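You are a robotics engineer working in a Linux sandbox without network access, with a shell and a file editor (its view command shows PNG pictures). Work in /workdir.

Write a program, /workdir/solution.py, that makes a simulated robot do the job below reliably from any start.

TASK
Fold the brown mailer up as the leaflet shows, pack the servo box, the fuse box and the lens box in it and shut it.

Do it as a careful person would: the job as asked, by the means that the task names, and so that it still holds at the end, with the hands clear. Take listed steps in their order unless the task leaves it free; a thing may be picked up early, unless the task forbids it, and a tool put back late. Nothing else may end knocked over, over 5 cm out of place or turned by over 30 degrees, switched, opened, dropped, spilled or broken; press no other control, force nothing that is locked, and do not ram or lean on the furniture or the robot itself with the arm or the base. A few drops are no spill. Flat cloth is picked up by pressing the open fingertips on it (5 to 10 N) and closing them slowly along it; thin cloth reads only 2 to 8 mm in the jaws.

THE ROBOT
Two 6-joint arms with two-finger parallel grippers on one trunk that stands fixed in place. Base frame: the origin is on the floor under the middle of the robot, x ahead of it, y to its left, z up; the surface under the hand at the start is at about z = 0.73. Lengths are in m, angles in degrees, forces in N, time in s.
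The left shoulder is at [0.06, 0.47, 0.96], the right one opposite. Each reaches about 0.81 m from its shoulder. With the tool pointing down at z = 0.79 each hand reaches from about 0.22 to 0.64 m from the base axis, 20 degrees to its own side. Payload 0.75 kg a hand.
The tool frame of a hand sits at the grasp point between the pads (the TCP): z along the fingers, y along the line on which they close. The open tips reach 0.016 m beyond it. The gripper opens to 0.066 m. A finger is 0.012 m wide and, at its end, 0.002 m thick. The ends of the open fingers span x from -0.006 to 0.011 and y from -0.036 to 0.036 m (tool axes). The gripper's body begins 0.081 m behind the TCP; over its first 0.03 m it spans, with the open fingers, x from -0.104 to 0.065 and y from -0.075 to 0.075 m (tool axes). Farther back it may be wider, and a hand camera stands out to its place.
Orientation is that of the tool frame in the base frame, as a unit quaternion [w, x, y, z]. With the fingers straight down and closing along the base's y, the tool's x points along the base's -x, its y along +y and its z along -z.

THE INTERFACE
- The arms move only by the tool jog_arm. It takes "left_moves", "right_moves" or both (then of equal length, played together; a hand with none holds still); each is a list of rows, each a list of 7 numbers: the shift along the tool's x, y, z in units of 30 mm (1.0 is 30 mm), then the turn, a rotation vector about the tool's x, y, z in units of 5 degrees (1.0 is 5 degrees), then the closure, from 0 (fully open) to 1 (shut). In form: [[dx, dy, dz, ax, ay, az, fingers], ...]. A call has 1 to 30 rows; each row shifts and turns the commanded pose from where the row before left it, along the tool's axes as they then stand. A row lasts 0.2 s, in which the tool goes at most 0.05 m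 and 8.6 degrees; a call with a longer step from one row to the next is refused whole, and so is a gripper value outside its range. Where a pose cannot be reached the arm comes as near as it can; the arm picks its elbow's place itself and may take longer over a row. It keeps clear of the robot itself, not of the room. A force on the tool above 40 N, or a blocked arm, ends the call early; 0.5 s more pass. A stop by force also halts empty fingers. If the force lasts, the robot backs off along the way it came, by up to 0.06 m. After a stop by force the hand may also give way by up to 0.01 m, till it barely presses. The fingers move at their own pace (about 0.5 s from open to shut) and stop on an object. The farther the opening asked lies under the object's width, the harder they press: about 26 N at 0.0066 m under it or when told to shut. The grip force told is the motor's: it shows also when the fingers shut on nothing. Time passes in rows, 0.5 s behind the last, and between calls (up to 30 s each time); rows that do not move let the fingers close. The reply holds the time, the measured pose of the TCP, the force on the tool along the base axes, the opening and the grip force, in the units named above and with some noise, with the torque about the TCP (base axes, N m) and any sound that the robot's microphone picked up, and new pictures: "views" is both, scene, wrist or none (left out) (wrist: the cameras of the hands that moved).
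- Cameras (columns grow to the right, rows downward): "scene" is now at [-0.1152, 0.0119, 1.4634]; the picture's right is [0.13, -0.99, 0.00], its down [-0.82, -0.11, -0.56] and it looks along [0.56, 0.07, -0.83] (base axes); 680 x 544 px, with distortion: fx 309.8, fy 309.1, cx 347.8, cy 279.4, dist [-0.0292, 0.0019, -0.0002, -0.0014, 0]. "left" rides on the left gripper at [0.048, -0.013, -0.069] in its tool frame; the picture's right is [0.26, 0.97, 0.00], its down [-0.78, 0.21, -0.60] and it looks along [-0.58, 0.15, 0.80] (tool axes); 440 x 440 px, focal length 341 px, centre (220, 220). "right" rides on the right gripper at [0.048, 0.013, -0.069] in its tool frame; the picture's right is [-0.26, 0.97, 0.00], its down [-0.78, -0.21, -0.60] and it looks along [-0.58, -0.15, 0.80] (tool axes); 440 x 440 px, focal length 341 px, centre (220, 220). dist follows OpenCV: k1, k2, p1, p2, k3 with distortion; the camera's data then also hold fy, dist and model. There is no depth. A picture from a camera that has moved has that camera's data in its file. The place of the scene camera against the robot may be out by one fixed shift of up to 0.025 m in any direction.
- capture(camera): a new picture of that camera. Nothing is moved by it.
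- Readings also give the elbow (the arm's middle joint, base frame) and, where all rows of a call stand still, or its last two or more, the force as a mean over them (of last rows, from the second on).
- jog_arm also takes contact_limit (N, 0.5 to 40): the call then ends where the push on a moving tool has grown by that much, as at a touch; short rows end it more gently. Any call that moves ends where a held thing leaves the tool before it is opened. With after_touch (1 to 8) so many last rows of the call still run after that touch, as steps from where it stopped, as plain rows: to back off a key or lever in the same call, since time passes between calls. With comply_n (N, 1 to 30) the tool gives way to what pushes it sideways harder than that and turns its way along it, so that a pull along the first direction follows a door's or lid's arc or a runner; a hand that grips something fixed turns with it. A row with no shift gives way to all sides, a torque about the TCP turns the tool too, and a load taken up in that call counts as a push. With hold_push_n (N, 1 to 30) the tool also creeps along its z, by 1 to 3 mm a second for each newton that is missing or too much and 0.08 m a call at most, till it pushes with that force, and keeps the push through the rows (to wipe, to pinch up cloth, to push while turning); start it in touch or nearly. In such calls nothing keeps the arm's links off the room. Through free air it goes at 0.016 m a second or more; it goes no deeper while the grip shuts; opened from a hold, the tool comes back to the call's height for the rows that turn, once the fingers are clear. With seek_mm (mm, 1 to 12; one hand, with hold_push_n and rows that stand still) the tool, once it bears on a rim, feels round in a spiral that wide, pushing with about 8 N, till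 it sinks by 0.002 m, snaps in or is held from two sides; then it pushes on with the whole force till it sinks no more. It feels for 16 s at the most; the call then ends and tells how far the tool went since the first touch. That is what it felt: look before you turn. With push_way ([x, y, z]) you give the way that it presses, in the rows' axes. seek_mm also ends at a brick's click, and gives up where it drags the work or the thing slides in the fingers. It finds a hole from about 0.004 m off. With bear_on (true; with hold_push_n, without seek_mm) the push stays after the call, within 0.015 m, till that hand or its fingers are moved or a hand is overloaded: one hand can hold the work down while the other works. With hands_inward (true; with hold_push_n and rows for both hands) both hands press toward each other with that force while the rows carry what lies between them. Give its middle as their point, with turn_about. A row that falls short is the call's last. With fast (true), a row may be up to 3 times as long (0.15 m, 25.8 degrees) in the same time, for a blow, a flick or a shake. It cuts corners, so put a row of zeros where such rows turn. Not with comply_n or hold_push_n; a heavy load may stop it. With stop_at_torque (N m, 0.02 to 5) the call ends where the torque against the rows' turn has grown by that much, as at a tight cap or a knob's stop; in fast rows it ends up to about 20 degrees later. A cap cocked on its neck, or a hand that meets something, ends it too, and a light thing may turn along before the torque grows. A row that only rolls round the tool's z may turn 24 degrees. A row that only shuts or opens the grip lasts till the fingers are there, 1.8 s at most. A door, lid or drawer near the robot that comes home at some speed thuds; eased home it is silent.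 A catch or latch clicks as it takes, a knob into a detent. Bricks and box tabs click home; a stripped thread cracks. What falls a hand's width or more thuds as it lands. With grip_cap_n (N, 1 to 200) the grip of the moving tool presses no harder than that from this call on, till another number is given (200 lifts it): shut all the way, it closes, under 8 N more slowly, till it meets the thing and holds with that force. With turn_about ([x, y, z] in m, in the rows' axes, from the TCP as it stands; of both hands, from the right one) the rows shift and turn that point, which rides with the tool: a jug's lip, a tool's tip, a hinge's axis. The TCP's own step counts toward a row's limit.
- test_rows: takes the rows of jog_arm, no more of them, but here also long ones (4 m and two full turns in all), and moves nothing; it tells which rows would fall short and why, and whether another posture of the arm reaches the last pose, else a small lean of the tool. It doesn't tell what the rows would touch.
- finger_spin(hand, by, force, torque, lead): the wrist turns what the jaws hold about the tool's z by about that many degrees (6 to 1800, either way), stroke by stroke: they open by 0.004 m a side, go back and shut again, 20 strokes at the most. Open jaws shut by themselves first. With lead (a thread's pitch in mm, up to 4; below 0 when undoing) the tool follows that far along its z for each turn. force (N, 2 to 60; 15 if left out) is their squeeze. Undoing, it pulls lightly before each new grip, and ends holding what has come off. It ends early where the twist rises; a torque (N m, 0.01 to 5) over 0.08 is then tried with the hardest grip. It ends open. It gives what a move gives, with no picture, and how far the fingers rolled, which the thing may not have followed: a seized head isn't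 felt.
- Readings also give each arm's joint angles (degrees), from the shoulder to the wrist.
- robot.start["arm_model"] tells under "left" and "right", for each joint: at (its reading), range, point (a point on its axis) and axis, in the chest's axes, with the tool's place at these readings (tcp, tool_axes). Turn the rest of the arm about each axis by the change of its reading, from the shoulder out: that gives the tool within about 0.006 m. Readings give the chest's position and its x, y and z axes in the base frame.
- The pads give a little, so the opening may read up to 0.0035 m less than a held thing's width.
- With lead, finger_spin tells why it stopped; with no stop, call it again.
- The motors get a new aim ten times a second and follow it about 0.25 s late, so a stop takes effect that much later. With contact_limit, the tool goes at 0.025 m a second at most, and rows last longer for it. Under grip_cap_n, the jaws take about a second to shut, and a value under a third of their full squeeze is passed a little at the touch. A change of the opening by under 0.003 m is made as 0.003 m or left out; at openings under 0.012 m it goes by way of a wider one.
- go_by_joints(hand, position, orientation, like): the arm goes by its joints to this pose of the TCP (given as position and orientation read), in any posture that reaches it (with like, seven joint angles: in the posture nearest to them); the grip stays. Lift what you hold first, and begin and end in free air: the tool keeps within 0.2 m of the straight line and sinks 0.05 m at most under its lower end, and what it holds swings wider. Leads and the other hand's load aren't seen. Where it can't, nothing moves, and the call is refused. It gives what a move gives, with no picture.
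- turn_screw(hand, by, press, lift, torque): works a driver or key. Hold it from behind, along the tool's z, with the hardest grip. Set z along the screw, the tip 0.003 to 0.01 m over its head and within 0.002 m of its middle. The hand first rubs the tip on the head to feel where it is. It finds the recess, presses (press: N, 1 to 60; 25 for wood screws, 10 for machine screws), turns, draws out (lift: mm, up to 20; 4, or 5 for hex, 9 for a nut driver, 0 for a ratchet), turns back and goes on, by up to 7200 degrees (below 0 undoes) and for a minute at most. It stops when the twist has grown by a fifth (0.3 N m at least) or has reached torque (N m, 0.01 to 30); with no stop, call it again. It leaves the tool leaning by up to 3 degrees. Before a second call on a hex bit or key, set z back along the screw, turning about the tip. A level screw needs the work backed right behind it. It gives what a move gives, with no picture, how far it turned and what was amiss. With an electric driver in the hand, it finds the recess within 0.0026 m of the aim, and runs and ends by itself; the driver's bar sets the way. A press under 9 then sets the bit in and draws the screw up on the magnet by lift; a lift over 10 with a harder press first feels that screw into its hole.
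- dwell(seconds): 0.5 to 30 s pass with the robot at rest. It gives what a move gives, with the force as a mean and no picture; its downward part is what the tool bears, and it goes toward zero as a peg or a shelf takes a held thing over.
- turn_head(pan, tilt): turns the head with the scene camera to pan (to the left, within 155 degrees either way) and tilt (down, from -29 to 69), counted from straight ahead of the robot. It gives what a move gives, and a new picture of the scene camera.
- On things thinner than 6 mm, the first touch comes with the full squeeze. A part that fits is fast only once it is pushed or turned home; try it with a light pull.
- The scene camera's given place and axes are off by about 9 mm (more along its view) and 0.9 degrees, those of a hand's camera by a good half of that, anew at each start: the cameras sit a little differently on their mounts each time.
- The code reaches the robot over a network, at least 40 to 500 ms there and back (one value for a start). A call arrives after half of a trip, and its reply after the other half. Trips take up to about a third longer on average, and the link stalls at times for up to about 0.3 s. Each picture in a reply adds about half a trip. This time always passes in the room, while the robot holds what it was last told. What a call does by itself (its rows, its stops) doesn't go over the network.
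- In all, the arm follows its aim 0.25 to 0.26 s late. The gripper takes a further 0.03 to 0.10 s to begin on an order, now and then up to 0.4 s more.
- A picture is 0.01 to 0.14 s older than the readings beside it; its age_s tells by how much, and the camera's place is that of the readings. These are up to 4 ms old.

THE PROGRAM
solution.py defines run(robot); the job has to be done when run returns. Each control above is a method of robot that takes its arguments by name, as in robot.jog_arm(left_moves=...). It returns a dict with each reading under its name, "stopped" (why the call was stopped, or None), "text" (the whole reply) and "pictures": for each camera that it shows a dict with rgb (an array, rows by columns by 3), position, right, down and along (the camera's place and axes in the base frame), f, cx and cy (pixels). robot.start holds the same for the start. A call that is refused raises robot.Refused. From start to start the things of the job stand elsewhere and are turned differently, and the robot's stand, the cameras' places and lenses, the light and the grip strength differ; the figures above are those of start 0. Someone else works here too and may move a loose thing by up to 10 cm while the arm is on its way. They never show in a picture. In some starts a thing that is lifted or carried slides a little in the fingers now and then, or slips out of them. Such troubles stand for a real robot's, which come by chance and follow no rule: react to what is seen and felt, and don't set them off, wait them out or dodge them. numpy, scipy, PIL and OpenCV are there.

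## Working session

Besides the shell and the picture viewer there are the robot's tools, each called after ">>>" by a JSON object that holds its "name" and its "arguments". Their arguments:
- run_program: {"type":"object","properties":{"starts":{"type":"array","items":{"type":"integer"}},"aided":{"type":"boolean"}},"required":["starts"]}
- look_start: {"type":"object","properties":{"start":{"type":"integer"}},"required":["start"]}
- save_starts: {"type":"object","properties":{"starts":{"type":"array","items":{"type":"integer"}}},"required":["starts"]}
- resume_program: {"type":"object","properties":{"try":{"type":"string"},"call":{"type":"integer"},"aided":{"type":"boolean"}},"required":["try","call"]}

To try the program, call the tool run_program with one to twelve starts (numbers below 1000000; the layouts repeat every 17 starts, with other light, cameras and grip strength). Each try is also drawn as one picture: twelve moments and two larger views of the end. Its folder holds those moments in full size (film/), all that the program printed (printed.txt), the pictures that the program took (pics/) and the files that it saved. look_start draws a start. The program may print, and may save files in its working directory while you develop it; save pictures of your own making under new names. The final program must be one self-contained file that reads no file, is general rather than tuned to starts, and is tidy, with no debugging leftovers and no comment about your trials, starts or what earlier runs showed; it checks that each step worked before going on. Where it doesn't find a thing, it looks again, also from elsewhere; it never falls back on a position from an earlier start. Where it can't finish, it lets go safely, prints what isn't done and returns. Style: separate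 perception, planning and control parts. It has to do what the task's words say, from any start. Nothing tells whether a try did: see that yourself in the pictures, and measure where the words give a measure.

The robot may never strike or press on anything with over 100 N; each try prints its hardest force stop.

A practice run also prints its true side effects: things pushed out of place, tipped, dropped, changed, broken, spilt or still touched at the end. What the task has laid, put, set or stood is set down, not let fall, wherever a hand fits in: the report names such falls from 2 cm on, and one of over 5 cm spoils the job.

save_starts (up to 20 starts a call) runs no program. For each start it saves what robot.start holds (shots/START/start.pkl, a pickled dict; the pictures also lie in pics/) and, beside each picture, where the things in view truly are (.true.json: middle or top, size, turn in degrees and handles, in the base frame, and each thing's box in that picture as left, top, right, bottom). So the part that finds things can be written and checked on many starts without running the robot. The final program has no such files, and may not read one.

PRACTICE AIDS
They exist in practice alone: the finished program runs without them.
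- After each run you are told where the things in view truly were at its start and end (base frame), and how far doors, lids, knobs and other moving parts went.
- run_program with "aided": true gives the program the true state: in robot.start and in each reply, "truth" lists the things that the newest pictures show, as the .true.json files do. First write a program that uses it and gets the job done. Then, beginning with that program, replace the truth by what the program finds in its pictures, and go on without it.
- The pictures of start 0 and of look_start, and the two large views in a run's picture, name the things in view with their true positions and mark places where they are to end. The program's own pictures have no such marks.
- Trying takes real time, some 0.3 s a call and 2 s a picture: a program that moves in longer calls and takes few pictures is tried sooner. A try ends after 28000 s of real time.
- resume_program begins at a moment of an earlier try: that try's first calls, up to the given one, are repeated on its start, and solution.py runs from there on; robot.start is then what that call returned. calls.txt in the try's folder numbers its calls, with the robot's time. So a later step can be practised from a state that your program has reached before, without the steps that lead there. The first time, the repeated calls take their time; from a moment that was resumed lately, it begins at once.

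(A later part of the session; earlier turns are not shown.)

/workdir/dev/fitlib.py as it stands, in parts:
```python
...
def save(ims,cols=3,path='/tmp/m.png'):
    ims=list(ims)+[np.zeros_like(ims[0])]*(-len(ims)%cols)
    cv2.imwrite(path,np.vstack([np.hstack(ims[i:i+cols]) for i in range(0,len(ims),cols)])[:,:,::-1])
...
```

```bash
cd /workdir; cat src/m_skills.py
```

```text
FREE_GRIP = {"grip_cap_n": 200}
TOWING_PUSH = 11


class Skills:
    """Looking, travelling and holding: what all steps of the job are made of."""

    def __init__(self, robot):
        self.rig = Rig(robot)
        self.belief = self.rig.belief
        self.bay, self.boxes, self.last_views = None, {}, {}
        self.failed_grasps = {name: [] for name in BOX_SIZE}
        self.former = {}  # the angles that folds had before the latest work on them

    def view(self, camera):
        self.last_views[camera] = self.rig.view(camera)
        return self.last_views[camera]

    def look(self, *hands, slip=0.7 * MM, earlier=()):
        """Updates the belief from the scene camera and some hands' cameras; the mailer may have moved by `slip`."""
        self.belief.unsettle(slip, 0.7)
        outcome = updated(self.belief, [*map(self.view, ("scene", *hands)), *earlier], self.former)
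        self.belief.adopt(outcome.belief)
        return outcome

    def visit_vantage(self, hand, hinges, prior, earlier):
        """Takes a hand's camera, if it can, to where it sees some hinges best, from another side than `earlier`."""
        joints = {h: read_joints(self.rig.reply, h) for h in SIDE}
        view = self.last_views[hand].imagined(joints, {h: self.rig.opening(h) for h in SIDE})
        doubtful = self.belief.copy()
        doubtful.cov = prior.cov
        for pose in best_vantages(doubtful, self.obstacles(hand), view, hinges, earlier)[:6]:
            with contextlib.suppress(NoWay):
                self.travel(hand, pose, hold=2)
                return True
        return False

    def measure(self, hand, hinges, least=2):
        """Looks at some hinges till their angles are known; where there is room, from at least so many sides."""
        prior, views = self.belief.copy(), []
        while len(views) < 4 and self.visit_vantage(hand, hinges, prior, views):
            self.belief.adopt(prior)
            missed = self.look(hand, slip=3 * MM, earlier=views).missed
            views.append(self.last_views[hand])
            if all(self.belief.knows(name) and len(views) >= least + (name in missed) for name in hinges):
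                break
        if not all(map(self.belief.knows, hinges)):
            raise Failure(f"the {hinges[0]} part is not to be seen")
        self.former = {}

    def obstacles(self, hand, belief=None, without=None, load=(), other_at_home=False):
        other = OTHER[hand]
        pose = home(other) if other_at_home else self.rig.pose(other)
        clouds = [box_cloud(box) for box in self.boxes.values() if box.name != without]
        clouds.append(arm_cloud(other, upright_joints(other, pose.position, pose.axes), pose.grip))
        return Obstacles(hand, (belief or self.belief).frames(), self.bay, np.vstack(clouds), load)

    def both_obstacles(self, **options):
        """The obstacles for each hand while the other is at home."""
        return {hand: self.obstacles(hand, other_at_home=True, **options) for hand in SIDE}

    def travel(self, hand, goal, **options):
        if self.rig.pressing(hand):
            self.retire(hand)
        route = plan_route(self.obstacles(hand), self.rig.goal(hand), goal, waypoints(self.belief, hand))
        self.rig.go(hand, *route, **options)

    def approach(self, hand, plan, back=0.06):
        """Travels to just before the pose that plan() gives, looks again from there, and moves in."""
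        for _ in range(3):
            pose = off_table(plan())
            self.travel(hand, above(pose, back), hold=2, **FREE_GRIP)
            self.look(hand)
            if np.linalg.norm(off_table(plan()).position - pose.position) < 0.012:
                pose = off_table(plan())
                self.rig.go(hand, above(pose, back), pose)
                return
        raise Failure("the mailer does not stay in its place")

    def retire(self, hand, back=0.06):
        """Lifts a hand off what it bears on or holds."""
        self.rig.exert(hand, 0)
        if self.rig.grips(hand):
            self.rig.grip(hand, grip_for(self.rig.opening(hand) / MM + 20), **FREE_GRIP)
        pose = self.rig.goal(hand)
        self.rig.go(hand, shifted(pose, 8 * MM * Z), above(pose, back))

    def go_home(self, hand):
        if np.linalg.norm(self.rig.goal(hand).position - home(hand).position) > 0.03:
            self.travel(hand, home(hand), **FREE_GRIP)

    def let_go(self):
        """Frees both hands from wherever a step has left them, and takes them home."""
        for hand in (self.rig.last_moved, OTHER[self.rig.last_moved]):
            self.rig.exert(hand, 0)
            with contextlib.suppress(Failure):
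                if self.rig.tip(hand)[2] < TABLE + 0.2:
                    self.rig.grip(hand, grip_for(self.rig.opening(hand) / MM + 10), **FREE_GRIP)
                    self.rig.shift(hand, 0.012 * Z, hold=1)
                    self.rig.back_out(hand, 0.06, step=0.012)
            with contextlib.suppress(Failure):
                self.travel(hand, home(hand), **FREE_GRIP)
            self.rig.jump(hand, home(hand))

    def recover(self):
        """Lets go after a mishap, and sees where the mailer is and how the folds stand that were being worked on."""
        self.let_go()
        before = self.belief.copy()
        doubtful = [name for name in HINGES if before.leeway(name) > 5]
        self.look(slip=0.01)
        for name in doubtful:
            self.belief.expect(name, before.fold(name), before.leeway(name))
        for hand in SIDE:
            hinges = [name for name in doubtful if self.nearest_hand(name) == hand]
            if hinges:
                with contextlib.suppress(Failure):
                    self.measure(hand, hinges)
                self.go_home(hand)

    def nearest_hand(self, panel="floor"):
        return hand_for(self.belief.middle(panel)[1])

    def ensure(self, aim, done, act, tries=3):
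        """Acts till an aim is seen to be reached; after a mishap the hands let go and all is looked at anew."""
        for _ in range(tries):
            if done():
                return
            try:
                act()
            except Failure as failure:
                print(f"While trying to {aim}: {failure}.")
                self.recover()
        if not done():
            raise Failure(f"could not {aim}")

    @contextlib.contextmanager
    def folding(self, outcomes):
        """Work on hinges: afterwards they are expected at the given (angle, spread), or after a mishap anywhere."""
        before = {name: self.belief.fold(name) for name in outcomes}
        self.former = {name: angle for name, angle in before.items() if abs(outcomes[name][0] - angle) > 12}
        try:
            yield
        except Failure:
            for name, (angle, spread) in outcomes.items():
                self.belief.expect(name, (angle + before[name]) / 2, max(spread, abs(angle - before[name]) / 3))
            raise
        for name, (angle, spread) in outcomes.items():
            self.belief.expect(name, angle, spread)

    def bear_on(self, hand, plan, force, finger=0, back=0.06):
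        """Sets fingertips on the place that plan() gives and keeps pressing there."""
        if not self.rig.pressing(hand):
            self.approach(hand, lambda: shifted(plan(), 8 * MM * Z), back)
            self.rig.land(hand, plan())
            self.rig.press(hand, force, finger)

    def anchor(self, hand):
        """Holds the blank down with both fingers, rocking the hand till they bear alike."""
        rig = self.rig
        if not rig.pressing(hand):
            self.bear_on(hand, lambda: anchor_pose(self.belief, hand), 20)
            self.belief.doubt(hand + " inner", 4)
            for _ in range(4):
                pose = rig.goal(hand)
                axis = unit(np.cross(pose.axes[:, 1], Z))
                torque = rig.torque(hand) @ axis
                if abs(torque) < 0.22:
                    break
                rig.go(hand, swung(pose, pose.position + pose.axes @ TIP, axis, np.clip(0.8 * torque, -0.6, 0.6)), hold=2)

    def tow(self, place):
        """Slides the mailer toward a place under a fingertip of each hand."""
        rig = self.rig
        holds, place = tow_plan(self.belief, self.both_obstacles, place)
        for hand in SIDE:
            self.go_home(hand)
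        for hand, hold in holds.items():
            self.bear_on(hand, lambda: towing_pose(self.belief, hand, hold), TOWING_PUSH)
        start, offsets = self.belief.x[POSE].copy(), {hand: np.zeros(3) for hand in SIDE}
        held = {hand: rig.goal(hand)._replace(position=rig.pose(hand).position) for hand in SIDE}
        self.belief.x[POSE] = place
        self.belief.loosen(POSE, (5 * MM, 5 * MM, 0.04))
        for leg in np.split(np.linspace(start, place, 11)[1:], (4, 7, 9)):
            paths = {hand: [towed(held[hand], start, step) for step in leg] for hand in SIDE}
            for hand, path in paths.items():
                rig.exert(hand, TOWING_PUSH * (0.33 * unit(path[-1].position - rig.pose(hand).position) - Z))
            rig.move({hand: [shifted(pose, offsets[hand]) for pose in paths[hand]] for hand in SIDE}, step=0.008)
            for hand, path in paths.items():
                offsets[hand] += 0.8 * (path[-1].position - rig.pose(hand).position) * (1, 1, 0)
        for hand in SIDE:
            rig.exert(hand, -TOWING_PUSH * Z)
        rig.move({hand: [shifted(rig.goal(hand), rig.lag(hand))] for hand in SIDE})
        for hand in SIDE:
            self.retire(hand)
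        self.look(*SIDE)

    def bend(self, hand, hinge, top, pose, panel, force, seconds):
        """Pushes a hinge over to an angle, holds it there till the crease has set, and eases off."""
        rig = self.rig

        def normal(angle):
            return inner_normal(self.belief, panel, {hinge: angle})

        def short_of(angle):
            return shifted(pose(angle), -0.012 * normal(angle))

        self.approach(hand, lambda: short_of(self.belief.fold(hinge)))
        angles = np.linspace(self.belief.fold(hinge), top, 2 + int((top - self.belief.fold(hinge)) / 6))
        try:
            for part in np.array_split(angles, 2):
                rig.exert(hand, force * normal(part[-1]))
                rig.go(hand, *map(pose, part), step=0.012, step_angle=3)
            rig.wait(seconds)
        finally:
            reached = min(angles, key=lambda angle: np.linalg.norm(pose(angle).position - rig.goal(hand).position))
            end = max(angles[0], 0.55 * reached - 15)
            rig.exert(hand, 0)
            rig.go(hand, *map(pose, np.linspace(reached, end, 6)), short_of(end), step=0.015)
        self.retire(hand)


class Boxes(Skills):
    """Finding and moving the small boxes."""

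    def standing_height(self, place):
        frames, point = self.belief.frames(), vec(*place[:2], TABLE + CARD)[None]
        return CARD if min(panel_gap(frames, name, point) for name in PANELS) < 2 * MM else 0.0

    def sight_box(self, hand, name, near):
        """Updates a box's place from a hand's camera; tells whether the box is near that place."""
        box = fit_box(self.belief, self.view(hand), name, near, self.standing_height(near))
        if box and box.place[1] < self.bay.left + 0.08:
            self.boxes[name] = box
            return True
        return False

    def inspect(self, name, near):
        """Looks closely at a place where a box may be."""
        target = vec(*near[:2], TABLE + BOX_HEIGHT)
        hands = sorted(SIDE, key=lambda hand: np.linalg.norm(target - SHOULDER[hand]))
        for hand, spin in itertools.product(hands[:1 + (abs(near[1]) < 0.1)], (0, 150)):
            pose = vantage_near(self.obstacles(hand), target, 0.2, 0, -20 * (spin > 0) + 20 * (spin == 0), spin, 0.025)
            if pose is not None:
                with contextlib.suppress(NoWay):
                    self.travel(hand, pose, hold=2)
                    if self.sight_box(hand, name, target):
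                        return True
        return False

    def search_views(self):
        """Views of the bay: the scene camera's with the arms out of its way, then the hands' from above."""
        for hand in SIDE:
            self.go_home(hand)
        yield self.view("scene")
        middle = (self.bay.left + self.bay.right) / 2
        for hand, x, y in itertools.product(SIDE, (0.27, 0.46), (0.22, 0.05)):
            pose = vantage_near(self.obstacles(hand), vec(x, middle + SIDE[hand] * y, TABLE), 0.32, 0, 10, 90)
            if pose is not None:
                self.go_home(OTHER[hand])
                self.travel(hand, pose, hold=2)
                yield self.view(hand)

    def find_box(self, name):
        last, tried = self.boxes.pop(name, None), []
        centre = last.place[:2] if last else vec(0.38, (self.bay.left + self.bay.right) / 2)
        for view in self.search_views():
            spots = spot_boxes(self.belief, view, name, self.bay)
            for spot in sorted(spots, key=lambda spot: np.linalg.norm(spot - centre) + (spot[1] > self.bay.left)):
                taken = [box.place[:2] for box in self.boxes.values()]
                if all(np.linalg.norm(spot - other) > 0.015 for other in tried + taken):
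                    if self.inspect(name, spot):
                        return
                    tried.append(spot)
        raise Failure(f"the {name} box is not to be seen")

    def box(self, name):
        if name not in self.boxes:
            self.find_box(name)
        return self.boxes[name]

    def check_boxes(self, names):
        """Finds those of some boxes again that the scene camera does not show where they were."""
        view = self.view("scene")
        for name in names:
            box = self.boxes.get(name)
            spots = spot_boxes(self.belief, view, name, self.bay)
            if box is None or not (any(np.linalg.norm(spot - box.place[:2]) < 0.015 for spot in spots)
                                   or self.inspect(name, box.place)):
                self.find_box(name)

    def grasps(self, name):
        """The grasps for a box; for one at the bay's border they may reach over it."""
        box = self.box(name)
        grasps = rated_grasps(box, self.both_obstacles(without=name))
        if not grasps:
            self.bay.clearings.append(box.place)
            grasps = rated_grasps(box, self.both_obstacles(without=name))
        return {grasp: room / (1 + self.failed_grasps[name].count(grasp)) for grasp, room in grasps.items()}

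    def holds(self, hand, width):
        return width - 4.5 * MM < self.rig.opening(hand) < width + 2 * MM

    def pick(self, name, grasp):
        """Grips a box, if it is still where the grasp was planned; tells whether it does."""
        rig, hand, planned = self.rig, grasp.hand, self.boxes[name]
        self.go_home(OTHER[hand])
        self.travel(hand, hover_pose(planned, grasp), hold=2, **FREE_GRIP)
        if not self.sight_box(hand, name, planned.place):
            self.find_box(name)
            return False
        turned = wrap(self.boxes[name].yaw - planned.yaw, 180)
        box = self.boxes[name] = self.boxes[name]._replace(yaw=planned.yaw + turned)
        if abs(turned) > 8 or np.linalg.norm(box.place - planned.place) > 8 * MM:
            return False
        pose = grasp_pose(box, grasp)
        rig.go(hand, shifted(pose, 0.025 * Z), hold=1)
        rig.land(hand, pose, step=0.006, hold=1)
        if rig.lag(hand)[2] < 4 * MM:
            rig.grip(hand, 1.0, hold=4, grip_cap_n=15)
            if self.holds(hand, grasp_width(box, grasp)):
                return True
            rig.grip(hand, pose.grip, **FREE_GRIP)
        rig.go(hand, shifted(pose, 0.025 * Z), hover_pose(box, grasp))
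        return False

    def transfer(self, name, grasp, target, inside=False):
        """Carries a box, low over the table, to a target and sees where it has come to stand."""
        self.failed_grasps[name].append(tuple(grasp))
        if not self.pick(name, grasp):
            return
        rig, hand, box = self.rig, grasp.hand, self.boxes[name]
        offset = (rig.pose(hand).position - grasp_pose(box, grasp).position) @ rig.goal(hand).axes * (1, 0, 1)
        held, over, down = (shifted(pose, pose.axes @ offset)._replace(grip=1.0)
                            for pose in (grasp_pose(box, grasp), way_in(target, grasp, inside), grasp_pose(target, grasp)))
        obstacles = self.obstacles(hand, without=name, load=(box_cloud(box) - held.position) @ held.axes)
        stops = [shifted(held, 0.025 * Z), over]
        beside = shifted(down, self.belief.point(-20, SIDE[hand] * 160, 28) - target.place)
        if inside and obstacles.room_at(beside) > CLEARANCE:
            stops.insert(1, beside)
        try:
            route = [pose for a, b in zip(stops, stops[1:])
                     for pose in plan_route(obstacles, a, b, waypoints(self.belief, hand))]
            rig.arms[hand].carrying = True
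            rig.go(hand, stops[0], step=0.012)
            rig.go(hand, *route, hold=2)
            if not self.holds(hand, grasp_width(box, grasp)):
                raise Failure(f"the {name} box has slipped out")
            rig.go(hand, shifted(down, -0.028 * down.axes[:, 2]), step=0.015, hold=1)
            rig.land(hand, shifted(down, 6 * MM * Z), step=0.008, hold=1)
            rig.land(hand, down, step=0.003, hold=1)
            if rig.lag(hand)[2] > 5 * MM:
                raise Failure(f"the {name} box does not go down into its place")
        except Failure:
            del self.boxes[name]
            if rig.arms[hand].carrying and self.holds(hand, grasp_width(box, grasp)):
                rig.go(hand, *plan_route(obstacles, rig.goal(hand), stops[0], waypoints(self.belief, hand)), hold=1)
                rig.land(hand, held, hold=1)
            raise
        finally:
            rig.arms[hand].carrying = False
        self.boxes[name], self.failed_grasps[name] = target, []
        rig.grip(hand, grasp_pose(target, grasp, 5).grip, **FREE_GRIP)
        rig.go(hand, way_in(target, grasp, inside), *([] if inside else [hover_pose(target, grasp)]), step=0.02, hold=2)
        if not (self.sight_box(hand, name, target.place) or self.inspect(name, target.place)):
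            self.find_box(name)

    def park(self, names, zones, later=None):
        """Moves one of some boxes out of some zones, if it may be to where it is no hindrance later and easy to pack."""
        packing = supposed(self.belief, work_places(self.bay)[1], OPEN_BOX) if later else self.belief
        for name in names:
            plan = parking_plan(self.box(name), self.grasps(name), self.bay, self.both_obstacles(without=name), zones, later,
                                slot(packing, name), self.both_obstacles(belief=packing, without=name))
            if plan:
                return self.transfer(name, *plan)
        raise NoWay(f"no free place for the {' or '.join(names)} box")

    def make_room(self, needed, later):
        """Clears the outlines `needed` of boxes, and as far as there is room also those needed `later`."""
        def standing_in(zones):
            return [name for name in BOX_SIZE if zones.gap(self.box(name)) < 2 * MM]

        needed, later = Zones(needed), Zones(later)
        self.check_boxes(BOX_SIZE)
        self.ensure("move the boxes out of the way", lambda: not standing_in(needed),
                    lambda: self.park(standing_in(needed), needed, later), tries=8)
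```

```bash
cd /workdir; cat src/k_control.py; sed -n 225,268p src/g_poses.py; grep -h -E 'hold_wall/bear_on/press.*,t[0-9]' runs/*/log.txt | cut -c1-140; ls runs/105_start129/pics | head -60 | tr '\n' ' '
```

```text
# ----------------------------------------------------------------------------
# Control
# ----------------------------------------------------------------------------

SAG_PER_METRE = np.radians([0, 2.65, 1.3, 5.5, 5.5, 0])
UNLOADED_PLAY = np.radians([0.3, 0.22, 0.29, 0.22, 0.13, 0.34])
JOINT_STIFFNESS = vec(55, 265, 227, 37, 37, 10)
JOINT_ENDS = np.radians([(-174.5, -103.5, 2.5, -174.5, -104.5, -174.5), (174.5, 69.5, 177.5, 174.5, 125.5, 174.5)])


def sag_at(hand, joints):
    """How far the hand's weight turns each joint."""
    tool, axes, pivots, directions = chain(hand, joints)
    return SAG_PER_METRE * (directions * np.cross(tool - 0.12 * axes[:, 2] - pivots, -Z)).sum(1)


def blend(a, b, share):
    swing = from_rotvec(share * to_rotvec(a.axes.T @ b.axes))
    return Pose(a.position + share * (b.position - a.position), a.axes @ swing, b.grip)


def steps_between(a, b, step, step_angle):
    angle = np.degrees(np.linalg.norm(to_rotvec(a.axes.T @ b.axes)))
    return max(1, int(np.ceil(max(np.linalg.norm(b.position - a.position) / step, angle / step_angle) - 1e-6)))


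def subdivide(paths, step, step_angle):
    """The paths of one or two hands, cut together into short steps; their first poses are left out."""
    length = max(len(path) for path in paths.values())
    paths = {hand: path + path[-1:] * (length - len(path)) for hand, path in paths.items()}
    fine = {hand: [] for hand in paths}
    for k in range(1, length):
        count = max(steps_between(path[k - 1], path[k], step, step_angle) for path in paths.values())
        for hand, path in paths.items():
            fine[hand] += [blend(path[k - 1], path[k], (i + 1) / count) for i in range(count)]
    return fine


def jog_row(a, b):
    shift = a.axes.T @ (b.position - a.position) / 0.03
    swing = np.degrees(to_rotvec(a.axes.T @ b.axes)) / 5
    return [float(value) for value in (*shift, *swing, b.grip)]


class Arm:
    """What an arm was last told: the true pose wanted, and the command that makes up for its errors.

    `push` is the force that the hand is to exert at `pusher`, a point in the tool's frame.
    """

    def __init__(self, hand, goal, command, joints):
        self.hand, self.goal, self.command, self.joints = hand, goal, command, joints
        self.slack, self.push, self.pusher = np.zeros(6), np.zeros(3), TIP
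        self.carrying = False

    def command_for(self, pose, belief):
        zeros, foot = belief.x[ZEROS[self.hand]], belief.x[FOOT[self.hand]]
        true = inverse_kinematics(self.hand, pose.position - foot, pose.axes, self.joints + zeros)
        if true is None:
            raise NoWay(f"the {self.hand} arm cannot reach {np.round(pose.position, 3)}")
        tool, axes, pivots, directions = chain(self.hand, true)
        torques = (directions * np.cross(tool + axes @ self.pusher - pivots, self.push)).sum(1)
        joints, sag = true - zeros + torques / JOINT_STIFFNESS, sag_at(self.hand, true)
        play = UNLOADED_PLAY + 0.42 * np.abs(sag)
        self.slack = np.clip(self.slack + 6 * (joints - self.joints), -play, play)
        self.joints, self.goal = joints, pose
        wanted = joints + self.slack - sag
        allowed = np.clip(wanted, *JOINT_ENDS)
        if np.abs(wanted - allowed).max() > np.radians(4):
            raise NoWay(f"a joint of the {self.hand} arm is at its end")
        return Pose(*chain(self.hand, allowed)[:2], pose.grip)


class Rig:
    """Moves the hands in true coordinates, with the calibration held in the belief."""

    def __init__(self, robot):
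        self.robot, self.reply, self.belief, self.arms = robot, robot.start, Belief(), {}
        self.clicks, self.last_moved = 0, "left"
        for hand in SIDE:
            self.resync(hand, self.resting_command(hand, 0.0))

    def call(self, name, **arguments):
        try:
            reply = getattr(self.robot, name)(**arguments)
        except self.robot.Refused as refusal:
            raise Failure(f"{name} was refused ({refusal})") from refusal
        self.clicks += str(reply.get("heard")).count("click")
        self.reply = {**self.reply, "pictures": {}, "heard": None, **reply}
        return self.reply

    def resting_command(self, hand, grip):
        """The command that keeps an arm where it is; a stop leaves both arms with theirs."""
        joints = read_joints(self.reply, hand)
        return Pose(*chain(hand, joints - 0.8 * sag_at(hand, joints))[:2], grip)

    def resync(self, hand, command):
        """Takes the arm to be where it is wanted, under a given command."""
        self.arms[hand] = Arm(hand, self.pose(hand, command.grip), command, read_joints(self.reply, hand))

    def pose(self, hand, grip=None):
        tool = self.belief.arm(hand, read_joints(self.reply, hand))[:2]
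        return Pose(*tool, self.arms[hand].goal.grip if grip is None else grip)

    def goal(self, hand):
        return self.arms[hand].goal

    def opening(self, hand):
        return self.reply[hand + "_gripper_width"]

    def grips(self, hand):
        return self.goal(hand).grip == 1 and self.opening(hand) > MM

    def tip(self, hand, finger=0):
        position, axes, _ = self.pose(hand)
        return position + axes @ (TIP + Y * finger * self.opening(hand) / 2)

    def torque(self, hand):
        return vec(*self.reply[hand + "_wrist_torque"])

    def lag(self, hand):
        return self.pose(hand).position - self.goal(hand).position

    def jump(self, hand, pose):
        """Goes by the joints to a pose in free air; the wrist is then unwound and the command is known exactly."""
        x, y, z, w = map(float, Rotation.from_matrix(pose.axes).as_quat())
        self.call("go_by_joints", hand=hand, position=pose.position.tolist(), orientation=[w, x, y, z],
                  like=joint_readings(hand, upright_joints(hand, pose.position, pose.axes)))
        self.resync(hand, pose._replace(grip=self.goal(hand).grip))

    def move(self, paths, step=0.03, step_angle=6.5, hold=0, **options):
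        """Moves one or both hands along straight lines through poses."""
        wanted = subdivide({h: [self.goal(h)] + list(path) for h, path in paths.items()}, step, step_angle)
        arms = {h: copy.copy(self.arms[h]) for h in paths}
        commands = {h: [arms[h].command_for(pose, self.belief) for pose in path] for h, path in wanted.items()}
        self.arms.update(arms)
        self.follow({h: path + path[-1:] * hold for h, path in commands.items()}, options)

    def follow(self, commands, options):
        while any(commands.values()):
            commands = subdivide({h: [self.arms[h].command] + path for h, path in commands.items()}, 0.048, 8.4)
            played = self.play({h: path[:30] for h, path in commands.items()}, options)
            commands = {h: path[played:] for h, path in commands.items()}

    def play(self, commands, options):
        """Sends one call's worth of commands and tells how many of them were carried out."""
        rows = {h + "_moves": [jog_row(a, b) for a, b in zip([self.arms[h].command] + path, path)]
                for h, path in commands.items()}
        reply = self.call("jog_arm", **rows, **options)
        row = re.search(r"stopped in row (\d+)", reply["text"])
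        played = int(row.group(1)) if row else max(len(path) for path in commands.values())
        for hand, path in commands.items():
            self.arms[hand].command, self.last_moved = path[played - 1], hand
        stop = reply["stopped"] or ("out of reach" if "out of reach" in reply["text"] else "")
        if "left the tool" in stop and not any(self.arms[hand].carrying for hand in commands):
            self.take_up_again()
        elif stop:
            for hand in SIDE:
                self.resync(hand, self.resting_command(hand, self.arms[hand].command.grip))
            raise Failure(f"a move was cut short ({stop})")
        return played

    def take_up_again(self):
        """Restores the commands after a harmless stop."""
        commands = {hand: [arm.command] for hand, arm in self.arms.items()}
        for hand, arm in self.arms.items():
            arm.command = self.resting_command(hand, arm.command.grip)
        self.follow(commands, {})

    def go(self, hand, *poses, **options):
        self.move({hand: poses}, **options)

    def shift(self, hand, by, **options):
        self.go(hand, shifted(self.goal(hand), by), **options)

    def grip(self, hand, grip, hold=2, **options):
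        self.go(hand, self.goal(hand)._replace(grip=grip), hold=hold, **options)

    def land(self, hand, pose, step=0.004, **options):
        """Goes slowly to a nearby pose, making up for how far the hand now is beside its goal."""
        self.go(hand, shifted(pose, -self.lag(hand) * (1, 1, 0)), step=step, **options)

    def back_out(self, hand, distance, **options):
        self.shift(hand, -distance * self.goal(hand).axes[:, 2], **options)

    def exert(self, hand, force, finger=0, at=TIP):
        """Sets the force that a point of a finger is to exert in the moves that follow."""
        self.arms[hand].push = np.zeros(3) + force
        self.arms[hand].pusher = at + Y * finger * self.opening(hand) / 2

    def press(self, hand, force, finger=0):
        """Makes a hand push down with a force where it stands; 0 lets go."""
        start = self.arms[hand].push
        for share in (0.4, 1.0) if force else (1.0,):
            self.exert(hand, start + share * (-Z * force - start), finger)
            self.go(hand, self.goal(hand))

    def pressing(self, hand):
        return self.arms[hand].push.any()

    def wait(self, seconds):
        for waited in range(0, seconds, 30):
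            self.call("dwell", seconds=min(30, seconds - waited))

    def view(self, camera):
        return View(camera, self.call("capture", camera=camera))
    return over_wall_pose(belief, hand, 8, 94.5 - opening / 2, 12, opening)


def inside_hold_pose(belief, hand, box):
    """Shut fingers on a packed box, which holds the mailer down."""
    spot = box.place + belief.axes @ vec(*{"left": (-6, -10), "right": (8, 8)}[hand], 0) * MM
    return at_tip(spot + Z * (BOX_HEIGHT + 2 * MM), belief.axes @ attitude(hand, 0, -29, 180))


def wall_hold_pose(belief, hand, v):
    """One finger on top of a side wall, the hand leaning out of the lid's way."""
    s = SIDE[hand]
    return at_tip(belief.point(0, s * v, 62.3), belief.axes @ attitude(hand, 55), 0.55, -s)


def tuck_hold_pose(belief, hand, angle, grip=1.0):
    point = belief.point(256, SIDE[hand] * 58, 1.5, "tuck", {"tuck": angle})
    return at_tip(point, belief.axes @ attitude(hand, 72, -angle, -90), grip)


def wing_pose(belief, hand, angle):
    """One finger behind the lid, the other folding a wing toward it."""
    s, opening = SIDE[hand], np.interp(angle, (0, 100, 120, 140, 160, 175), (52, 48, 41, 30, 19, 9))
    axes = belief.axes @ attitude(hand, 70, 0, -90)
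    return pushing_pose(belief, hand + " wing", angle, (172, s * 120), axes, grip_for(opening), s)


def crease_pose(belief, hand, lid, tuck):
    """The fingers on the root of the tuck, drawing the lid forward."""
    share = np.clip((lid + tuck - 60) / 116, 0, 1)
    axes = belief.axes @ attitude(hand, 35 - 28 * share, -5 - 44 * share)
    return pushing_pose(belief, "tuck", tuck, (238.5, -SIDE[hand] * 30), axes, 0.94, folds={"lid": lid})


def straddle_pose(belief, hand, lid, tuck, reach=31):
    """One finger on the tuck and one on the lid, astride their crease."""
    s, opening = SIDE[hand], 2 * reach * np.cos(np.radians(tuck / 2)) + 3.3
    axes = belief.axes @ attitude(hand, 12, 90 - lid - tuck / 2, 90)
    return pushing_pose(belief, "tuck", tuck, (225.5 + reach, -s * 30), axes, grip_for(opening), -s, folds={"lid": lid})


def lid_press_pose(belief, hand, lid, opening=52, pitch=-12):
    s, axes = SIDE[hand], belief.axes @ attitude(hand, 12, pitch, 90)
    return pushing_pose(belief, "lid", lid, (194.5, -s * 30), axes, grip_for(opening), s)
#747 hold_wall/bear_on/press l:-0,99,45 e-0,1,-5 F0,-1,22 w33.3/10 | M386,-62,1,t1 f=90 b=89 t=59 lw=103 lo=90 lt=95 li=86 rw=103 rt=82 ri=9
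#778 hold_wall/bear_on/press r:2,-99,49 e-2,0,-1 F4,5,8 w31.5/5 | M382,9,-1,t1 f=90 b=89 t=59 lw=103 lt=86 li=93 rw=103 ro=90 rt=87 ri=92
#725 hold_wall/bear_on/press l:2,98,47 e-1,-1,-3 F2,-3,8 w31.7/5 | M374,-24,0,t1 f=90 b=90 t=58 lw=103 lo=90 lt=89 li=91 rw=103 rt=88 ri=92
#726 hold_wall/bear_on/press l:2,100,46 e-0,1,-4 F-3,-1,24 w32.8/11 | M374,-23,0,t2 f=90 b=90 t=58 lw=103 lo=90 lt=95 li=86 rw=103 rt=88 ri=
#739 hold_wall/bear_on/press r:-1,-101,35 e-4,-7,-14 F-0,-1,12 w31.2/3 | M384,12,-1,t17 f=90 b=89 t=59 lw=103 lt=85 li=95 rw=103 ro=90 rt=95
#779 hold_wall/bear_on/press l:1,103,35 e-2,4,-15 F0,-4,13 w31.1/7 | M374,-19,-1,t10 f=90 b=90 l=47 t=59 lw=102 lo=90 lt=95 li=85 rw=103 ro=
#790 hold_wall/bear_on/press l:2,102,32 e-2,6,-17 F-1,-0,14 w30.7/5 | M374,-10,-1,t18 f=90 b=90 l=44 t=59 lw=103 lo=90 lt=95 li=85 rw=102 ro
#798 hold_wall/bear_on/press l:-0,100,31 e-2,6,-18 F1,-3,14 w31.4/6 | M374,-1,-2,t18 f=90 b=90 l=43 t=59 lw=104 lo=90 lt=95 li=85 rw=102 ro=
000_left.json 000_left.png 000_right.json 000_right.png 000_scene.json 000_scene.png 003_scene.json 003_scene.png 006_scene.json 006_scene.png 007_left.json 007_left.png 010_scene.json 010_scene.png 011_left.json 011_left.png 014_scene.json 014_scene.png 015_left.json 015_left.png 018_scene.json 018_scene.png 019_left.json 019_left.png 022_scene.json 022_scene.png 023_left.json 023_left.png 026_scene.json 026_scene.png 027_left.json 027_left.png 032_scene.json 032_scene.png 033_right.json 033_right.png 036_scene.json 036_scene.png 037_right.json 037_right.png 040_scene.json 040_scene.png 041_right.json 041_right.png 044_scene.json 044_scene.png 045_right.json 045_right.png 048_scene.json 048_scene.png 049_right.json 049_right.png 052_scene.json 052_scene.png 053_right.json 053_right.png 056_scene.json 056_scene.png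 057_scene.json 057_scene.png 
```

```bash
cd /workdir; ls runs/105_start129/pics | grep png | sed -n 28,50p | tr '\n' ' '; sed -n 30,45p runs/105_start129/log.txt | cut -c1-150; sed -n 44,60p runs/105_start129/calls.txt | cut -c1-100
```

```text
053_right.png 056_scene.png 057_scene.png 058_scene.png 060_right.png 063_scene.png 065_left.png 068_scene.png 070_right.png 074_right.png 077_right.png 090_right.png 094_scene.png 095_left.png 102_scene.png 103_right.png 116_scene.png 117_left.png 118_right.png 119_scene.png 121_right.png 123_right.png 126_right.png #41 calibrate/go_home/travel r:141,-389,214 e-1,-0,1 F4,2,1 w66.0/0 | M318,15,-26 
== 42 t=90 STEP lay the blank out within reach M318,15,-26 
== 42 t=90 tow the blank M318,15,-26 
#45 find_box/inspect/travel r:79,-213,110 e-2,0,-1 F-4,-4,0 w66.0/0 | M318,15,-26 
#46 SIGHT check_boxes/find_box/inspect right servo True 332,-233,114 true 341,-228,739,113
#47 search_views/go_home/travel r:141,-389,212 e-1,-0,-1 F3,2,2 w66.0/0 | M318,15,-26 
#49 find_box/inspect/travel l:74,184,102 e-2,-1,-1 F-10,8,0 w66.0/0 | M318,15,-26 
#50 SIGHT check_boxes/find_box/inspect left fuse True 516,152,12 true 520,158,739,13
#51 search_views/go_home/travel l:-211,328,213 e1,-2,0 F4,-2,2 w66.0/0 | M318,15,-26 
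#53 find_box/inspect/travel r:68,-339,110 e-1,-2,-1 F-0,-1,3 w66.0/0 | M318,15,-26 
#54 SIGHT check_boxes/find_box/inspect right lens False  true 235,292,739,-89
#55 find_box/inspect/travel r:139,-369,100 e-10,8,-4 F4,4,-1 w66.0/0 | M318,15,-26 
#56 find_box/inspect/travel r:156,-369,106 e0,-1,1 F3,2,-2 w66.0/0 | M318,15,-26 
#57 SIGHT check_boxes/find_box/inspect right lens True 317,-379,88 true 235,292,739,-89
== 57 t=123 move the boxes out of the way M318,15,-26 
#58 transfer/pick/travel r:123,-211,77 e-2,0,-0 F-4,-4,1 w54.0/0 | M318,15,-26 
44 91.6 s capture
45 94.9 s jog_arm
46 95.2 s capture
47 98.6 s jog_arm
48 99.0 s capture
49 103.1 s jog_arm
50 103.5 s capture
51 107.6 s jog_arm
52 108.0 s capture
53 110.7 s jog_arm
54 111.0 s capture
55 118.6 s jog_arm
56 122.7 s jog_arm
57 123.0 s capture
58 127.2 s jog_arm
59 127.6 s capture
60 129.6 s jog_arm
```

```bash
cd /workdir; python3 -c "
from PIL import Image
d='runs/105_start129/pics/'
ims=[Image.open(d+n).convert('RGB') for n in ('068_scene.png','070_right.png','074_right.png')]
m=Image.new('RGB',(680+880,544))
m.paste(ims[0],(0,0)); m.paste(ims[1],(680,0)); m.paste(ims[2],(1120,0)); m.save('/tmp/a.png')"
```

```text
(no output)
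```

View /tmp/a.png

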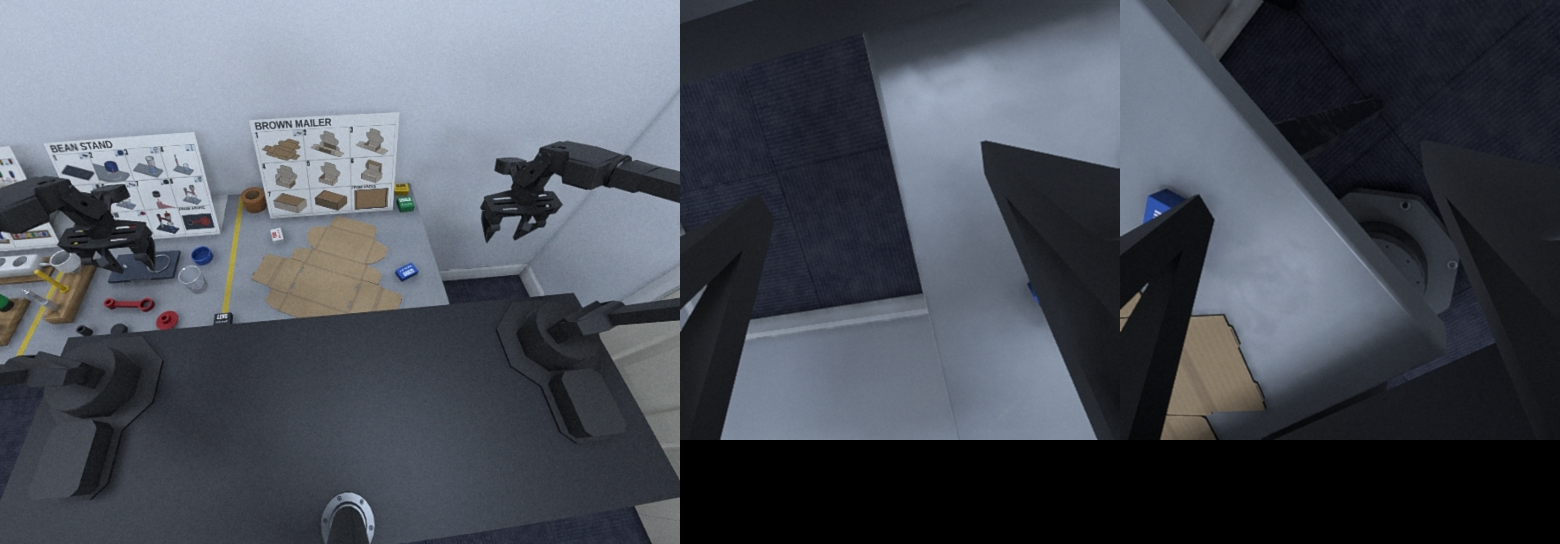

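```bash
cd /workdir; awk '/STEP shut the lid/{f=1} f' runs/105_start113/log.txt | cut -c1-130 | head -62; ls runs/105_start113/ runs/105_start52 | tr '\n' ' '; grep -h 'STEP shut' runs/105*/log.txt | cut -c1-60
```

```text
== 737 t=1966 STEP shut the lid M381,61,1 f=90 b=89 t=59 lw=103 lt=89 li=90 rfe=90 rw=103 ro=90 rt=90
== 737 t=1966 fold the lid part M381,61,1 f=90 b=89 t=59 lw=103 lt=89 li=90 rfe=90 rw=103 ro=90 rt=90
== 737 t=1966 fold the lid part M381,61,1 f=90 b=89 t=59 lw=103 lt=89 li=90 rfe=90 rw=103 ro=90 rt=90
#738 bear_on/approach/travel r:-92,-158,68 e-89,-4,-39 F-1,-0,2 w29.9/0 | M381,61,1 f=90 b=89 t=59 lt=89 li=90 rfe=90 rw=103 ro=90
#739 bear_on/approach/travel r:1,-147,114 e1,-1,1 F1,1,2 w29.9/0 | M381,61,1 f=90 b=89 t=59 lw=103 rfe=90 rw=103 ro=90 rt=90
#741 LOOK hold_wall/bear_on/approach right 1.2s dP0.7,-2.2,-0.5 
#742 hold_wall/bear_on/approach r:-2,-97,60 e-2,-0,2 F-4,-3,3 w29.9/0 | M381,61,1 f=90 b=89 t=59 lw=103 lt=89 li=90 rw=103 ro=90 r
#743 hold_wall/bear_on/land r:1,-97,52 e-0,-1,2 F-4,-2,4 w29.9/0 | M381,61,1 f=90 b=89 t=59 lw=103 lt=89 li=90 rw=103 ro=90 rt=90 
#744 hold_wall/bear_on/press r:3,-99,48 e1,-3,-2 F1,1,9 w31.2/4 | M381,61,1 f=90 b=89 t=59 lw=103 lt=89 li=90 rw=103 ro=90 rt=90 r
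#745 hold_wall/bear_on/press r:8,-104,46 e6,-7,-4 F0,0,21 w32.6/9 | M381,61,1 f=90 b=89 t=59 lw=103 lt=89 li=90 rw=103 ro=90 rt=90
#746 crease_lid/approach/travel l:56,-19,225 e1,-1,-1 F-7,6,-1 w3.7/0 | M381,61,1 f=90 b=89 t=59 lw=103 lt=89 li=90 rw=103 ro=90 r
#748 LOOK crease/crease_lid/approach left 1.3s dP0.8,-2.0,-0.1 
#749 crease/crease_lid/approach l:58,-29,189 e2,1,-1 F0,-0,3 w3.7/0 | M381,61,1 f=90 b=90 t=59 lw=103 lt=89 li=90 rw=103 ro=90 rt=
#750 shut/crease/crease_lid l:53,-29,182 e2,1,-2 F5,-4,1 w3.7/0 | M381,61,1 f=90 b=90 t=59 lbe=90 lw=103 lt=89 rw=103 ro=90 rt=90 
#751 shut/crease/crease_lid l:21,-28,172 e-4,1,-4 F8,-5,1 w3.5/0 | M381,61,1 f=90 b=91 l=15 t=62 lw=103 lt=89 li=90 rw=103 ro=90 r
#752 shut/crease/crease_lid l:-3,-28,160 e-3,2,-4 F7,-6,0 w3.5/0 | M381,61,1 f=90 b=91 l=28 t=62 lw=103 lt=89 li=90 rw=103 ro=90 r
#753 shut/crease/crease_lid l:-25,-27,142 e-0,2,-2 F0,-1,6 w3.5/0 | M381,61,1 f=90 b=91 l=42 t=63 lw=103 lt=89 li=90 rw=103 ro=90 
#754 shut/crease/crease_lid l:-43,-28,117 e0,2,-4 F-1,-0,6 w3.3/0 | M381,61,1 f=90 b=91 l=58 t=64 lw=103 lt=89 li=90 rw=103 ro=90 
#755 shut/crease/crease_lid l:-52,-28,95 e2,2,-2 F-2,-1,5 w3.5/0 | M381,61,1 f=90 b=91 l=71 t=62 lw=103 lt=89 li=90 rw=103 ro=90 r
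#756 shut/crease/crease_lid l:-56,-28,75 e3,2,-2 F-5,5,5 w3.5/0 | M381,61,1 f=90 b=90 l=82 t=61 lw=103 lt=89 li=90 rw=103 ro=90 rt
#757 crease/crease_lid/wait | M387,62,0 f=90 b=90 l=81 t=61 lw=103 lt=89 li=90 rw=103 ro=90 rt=90 ri=90
#758 shut/crease/crease_lid l:-23,-29,150 e1,1,0 F0,-1,-4 w3.7/0 | M390,62,1 f=90 b=91 l=50 t=60 lw=103 lt=89 li=90 rw=103 ro=90 r
#759 crease/crease_lid/retire l:-28,-20,188 e1,1,1 F4,-8,-2 w3.7/0 | M390,62,1 f=90 b=91 l=50 t=60 lw=103 lt=89 li=90 rw=103 ro=90
#760 measure/visit_vantage/travel l:-8,-26,177 e-0,0,-1 F-6,6,-1 w66.0/0 | M390,62,1 f=90 b=91 l=50 t=60 lw=103 lt=89 li=90 rw=103
#762 LOOK shut/crease/measure left 5.4s dP-2.5,-2.2,0.1 
#763 measure/visit_vantage/travel l:18,6,166 e-1,1,-1 F1,-0,3 w66.0/0 | M390,62,1 f=90 b=91 l=50 t=60 lw=103 lt=89 li=90 rw=103 ro
#765 LOOK shut/crease/measure left 7.2s dP-2.3,-2.1,0.2 
#766 shut/hold_wall/retire r:-5,-147,106 e1,-1,2 F5,3,-5 w29.9/0 | M390,62,1 b=91 l=50 t=60 lbe=90 lw=103 lt=89 li=90 rw=103 ro=90
#767 bear_on/approach/travel r:-0,-147,114 e-0,-1,2 F-1,1,-5 w29.9/0 | M390,62,1 b=91 l=50 t=60 lbe=90 lw=103 lt=89 li=90 rw=103 r
#769 LOOK hold_wall/bear_on/approach right 1.1s dP-0.8,-2.2,0.0 
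#770 hold_wall/bear_on/approach r:-2,-97,60 e-2,0,1 F-4,-4,3 w29.9/0 | M390,62,1 f=90 b=91 l=50 t=60 lw=103 lo=90 lt=89 li=90 rw=1
#771 hold_wall/bear_on/land r:2,-97,52 e0,-0,2 F-4,-3,3 w29.9/0 | M390,62,1 f=90 b=91 l=50 t=60 lw=103 lo=90 lt=89 li=90 rw=103 ro
#772 hold_wall/bear_on/press r:2,-99,48 e-0,-2,-2 F0,1,11 w31.5/6 | M390,62,1 f=90 b=91 l=50 t=60 lw=103 lo=90 lt=89 li=90 rw=103 
#773 hold_wall/bear_on/press r:2,-99,48 e0,-2,-2 F-1,1,22 w33.0/10 | M390,62,1 f=90 b=91 l=50 t=60 lw=103 lo=90 lt=89 li=90 rw=103
#774 tuck_in/approach/travel l:-28,-16,170 e3,14,3 F-5,5,-0 w57.0/0 | M390,62,1 f=90 b=91 l=50 t=60 lw=103 lo=90 lt=89 li=90 rw=10
#775 tuck_in/approach/travel l:-28,-24,163 e-1,1,-1 F1,-1,2 w57.0/0 | M390,62,1 f=90 b=91 l=50 t=60 lw=103 lo=90 lt=89 li=90 rw=10
#777 LOOK shut/tuck_in/approach left 1.2s dP-1.3,-2.3,0.0 
#778 shut/tuck_in/approach l:-30,-29,124 e-0,1,-1 F1,1,2 w57.0/0 | M390,62,1 f=90 b=91 l=50 t=60 lw=103 lo=90 lt=89 li=90 rw=103 r
#779 shut/tuck_in l:-29,-27,112 e0,3,-2 F6,-7,-1 w54.1/0 | M390,62,1 f=90 b=90 l=53 t=67 lw=103 lo=90 lt=89 li=90 rw=103 ro=90 rt=
#780 shut/tuck_in l:-28,-27,109 e0,2,-2 F5,-7,-1 w51.3/1 | M390,62,1 f=90 b=90 l=55 t=75 lw=103 lo=90 lt=89 li=90 rw=103 ro=90 rt=
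#781 shut/tuck_in l:-27,-28,107 e1,2,-1 F5,-7,0 w48.6/1 | M390,62,1 f=90 b=89 l=56 t=84 lw=103 lo=90 lt=89 li=90 rw=103 ro=90 rt=9
#782 shut/tuck_in l:-26,-28,105 e0,3,-1 F2,-7,-0 w46.0/1 | M390,62,1 f=90 b=89 l=57 t=91 lw=103 lo=90 lt=89 li=90 rw=103 ro=90 rt=
#783 shut/tuck_in l:-24,-27,103 e0,3,-1 F1,-6,-1 w40.9/2 | M391,62,1 f=90 b=88 l=58 t=100 lw=103 lo=90 lt=89 li=90 rw=103 ro=90 rt
#784 shut/tuck_in l:-23,-27,101 e-0,3,-1 F1,-7,-1 w38.5/2 | M391,62,1 f=90 b=88 l=59 t=106 lw=103 lo=90 lt=89 li=90 rw=103 ro=90 r
#785 shut/tuck_in l:-24,-28,96 e1,2,-1 F0,-5,-1 w38.5/1 | M391,62,1 f=90 b=88 l=62 t=108 lw=103 lo=90 lt=89 li=90 rw=103 ro=90 rt=
#786 shut/tuck_in l:-28,-27,90 e-1,3,-2 F-2,1,3 w38.3/1 | M391,62,1 f=90 b=88 l=67 t=106 lw=103 lo=90 lt=89 li=90 rw=103 ro=90 rt=
#787 shut/tuck_in l:-31,-27,84 e-1,3,-2 F-2,-1,3 w38.3/1 | M391,62,1 f=90 b=88 l=70 t=104 lw=103 lo=90 lt=89 li=90 rw=103 ro=90 rt
#788 shut/tuck_in l:-33,-27,78 e-0,2,-2 F-3,-1,4 w41.6/0 | M391,62,1 f=90 b=89 l=74 t=100 lw=103 lo=90 lt=89 li=90 rw=103 ro=90 rt
#789 shut/tuck_in l:-41,-26,80 e0,4,-4 F-4,7,2 w52.8/0 | M391,62,1 f=90 b=89 l=74 t=100 lw=103 lo=90 lt=89 li=90 rw=103 ro=90 rt=9
   near l:t=3
#790 shut/tuck_in l:-46,-26,55 e1,4,-3 F2,-1,4 w52.6/0 | M391,62,1 f=90 b=90 l=91 t=88 lw=103 lo=90 lt=89 li=90 rw=103 ro=90 rt=90
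   near l:t=3
#791 shut/tuck_in/press l:-47,-26,53 e-0,4,-5 F2,-1,3 w52.8/1 | M391,62,1 f=90 b=91 l=92 t=88 lw=103 lo=90 lt=89 li=90 rw=103 ro=9
   near l:t=3
#792 shut/tuck_in/press l:-47,-26,53 e-1,4,-5 F0,1,5 w53.0/1 | M391,62,1 f=90 b=91 l=92 t=88 lw=103 lo=90 lt=89 li=90 rw=103 ro=90
#793 shut/tuck_in/wait | M391,62,1 f=90 b=91 l=92 t=88 lw=103 lo=90 lt=89 li=90 rw=103 ro=90 rt=90 ri=89
#794 shut/tuck_in/retire l:-58,-17,135 e1,1,0 F5,-7,-3 w52.6/0 | M391,62,1 f=90 b=91 l=91 t=88 lw=103 lo=90 lt=89 li=90 rw=103 ro=
#795 go_home/travel/retire r:3,-147,106 e-0,-2,1 F4,2,-6 w29.9/0 | M391,62,1 f=90 b=91 l=91 t=88 lw=103 lo=90 lt=89 li=90 rw=103 r
#796 shut/go_home/travel r:-130,-458,215 e-1,-0,2 F4,2,1 w66.0/0 | M391,62,1 f=90 b=91 l=91 t=88 lw=103 lo=90 lt=89 li=90 rw=103 r
#797 measure/visit_vantage/travel l:-9,1,104 e-52,-9,-16 F-7,5,1 w65.6/0 | M391,62,1 f=90 b=91 l=91 t=88 lw=103 lo=90 lt=89 li=90 
#798 measure/visit_vantage/travel l:45,6,124 e1,1,1 F-8,4,2 w65.6/0 | M391,62,1 f=90 b=91 l=91 t=88 lw=103 lo=90 lt=89 li=90 rw=10
#800 LOOK shut/measure left 4.0s dP-1.2,-1.5,0.0 t=90~4 lw=104~4 rw=103~4 
runs/105_start113/: calls.txt film film.png log.pkl log.txt pics printed.txt solution.py state_0.pkl state_122.pkl state_138.pkl state_153.pkl state_168.pkl state_183.pkl state_223.pkl state_240.pkl state_244.pkl state_296.pkl state_3.pkl state_312.pkl state_331.pkl state_346.pkl state_361.pkl state_386.pkl state_401.pkl state_43.pkl state_467.pkl state_531.pkl state_55.pkl state_614.pkl state_615.pkl state_630.pkl state_646.pkl state_661.pkl state_684.pkl state_704.pkl state_737.pkl state_803.pkl  runs/105_start52: calls.txt film film.png log.pkl log.txt pics printed.txt solution.py state_0.pkl state_119.pkl state_135.pkl state_150.pkl state_167.pkl state_210.pkl state_228.pkl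 state_233.pkl state_282.pkl state_297.pkl state_3.pkl state_317.pkl state_334.pkl state_349.pkl state_375.pkl state_391.pkl state_42.pkl state_457.pkl state_517.pkl state_526.pkl state_54.pkl state_606.pkl state_607.pkl state_621.pkl state_636.pkl state_650.pkl state_664.pkl state_690.pkl state_709.pkl state_743.pkl state_826.pkl state_849.pkl == 737 t=1966 STEP shut the lid M381,61,1 f=90 b=89 t=59 lw=
== 778 t=1920 STEP shut the lid M377,-27,-2 f=90 b=90 t=61 l
== 713 t=1571 STEP shut the lid M381,13,0 f=90 b=89 t=60 lw=
== 757 t=1705 STEP shut the lid M377,9,2 f=90 b=89 t=60 lw=1
== 741 t=1743 STEP shut the lid M369,18,-1 f=90 b=89 t=60 lw
== 700 t=1676 STEP shut the lid M377,-29,-1 f=90 b=90 t=60 l
== 731 t=1643 STEP shut the lid M384,17,-1 f=90 b=89 t=59 lw
== 743 t=1641 STEP shut the lid M374,-30,-1 f=90 b=90 t=59 l
== 791 t=1882 STEP shut the lid M373,-26,0 f=90 b=90 t=59 lb
== 735 t=1774 STEP shut the lid M380,12,3 f=90 b=90 t=60 lw=
== 700 t=1625 STEP shut the lid M380,18,-2 f=90 b=89 t=59 lw
```

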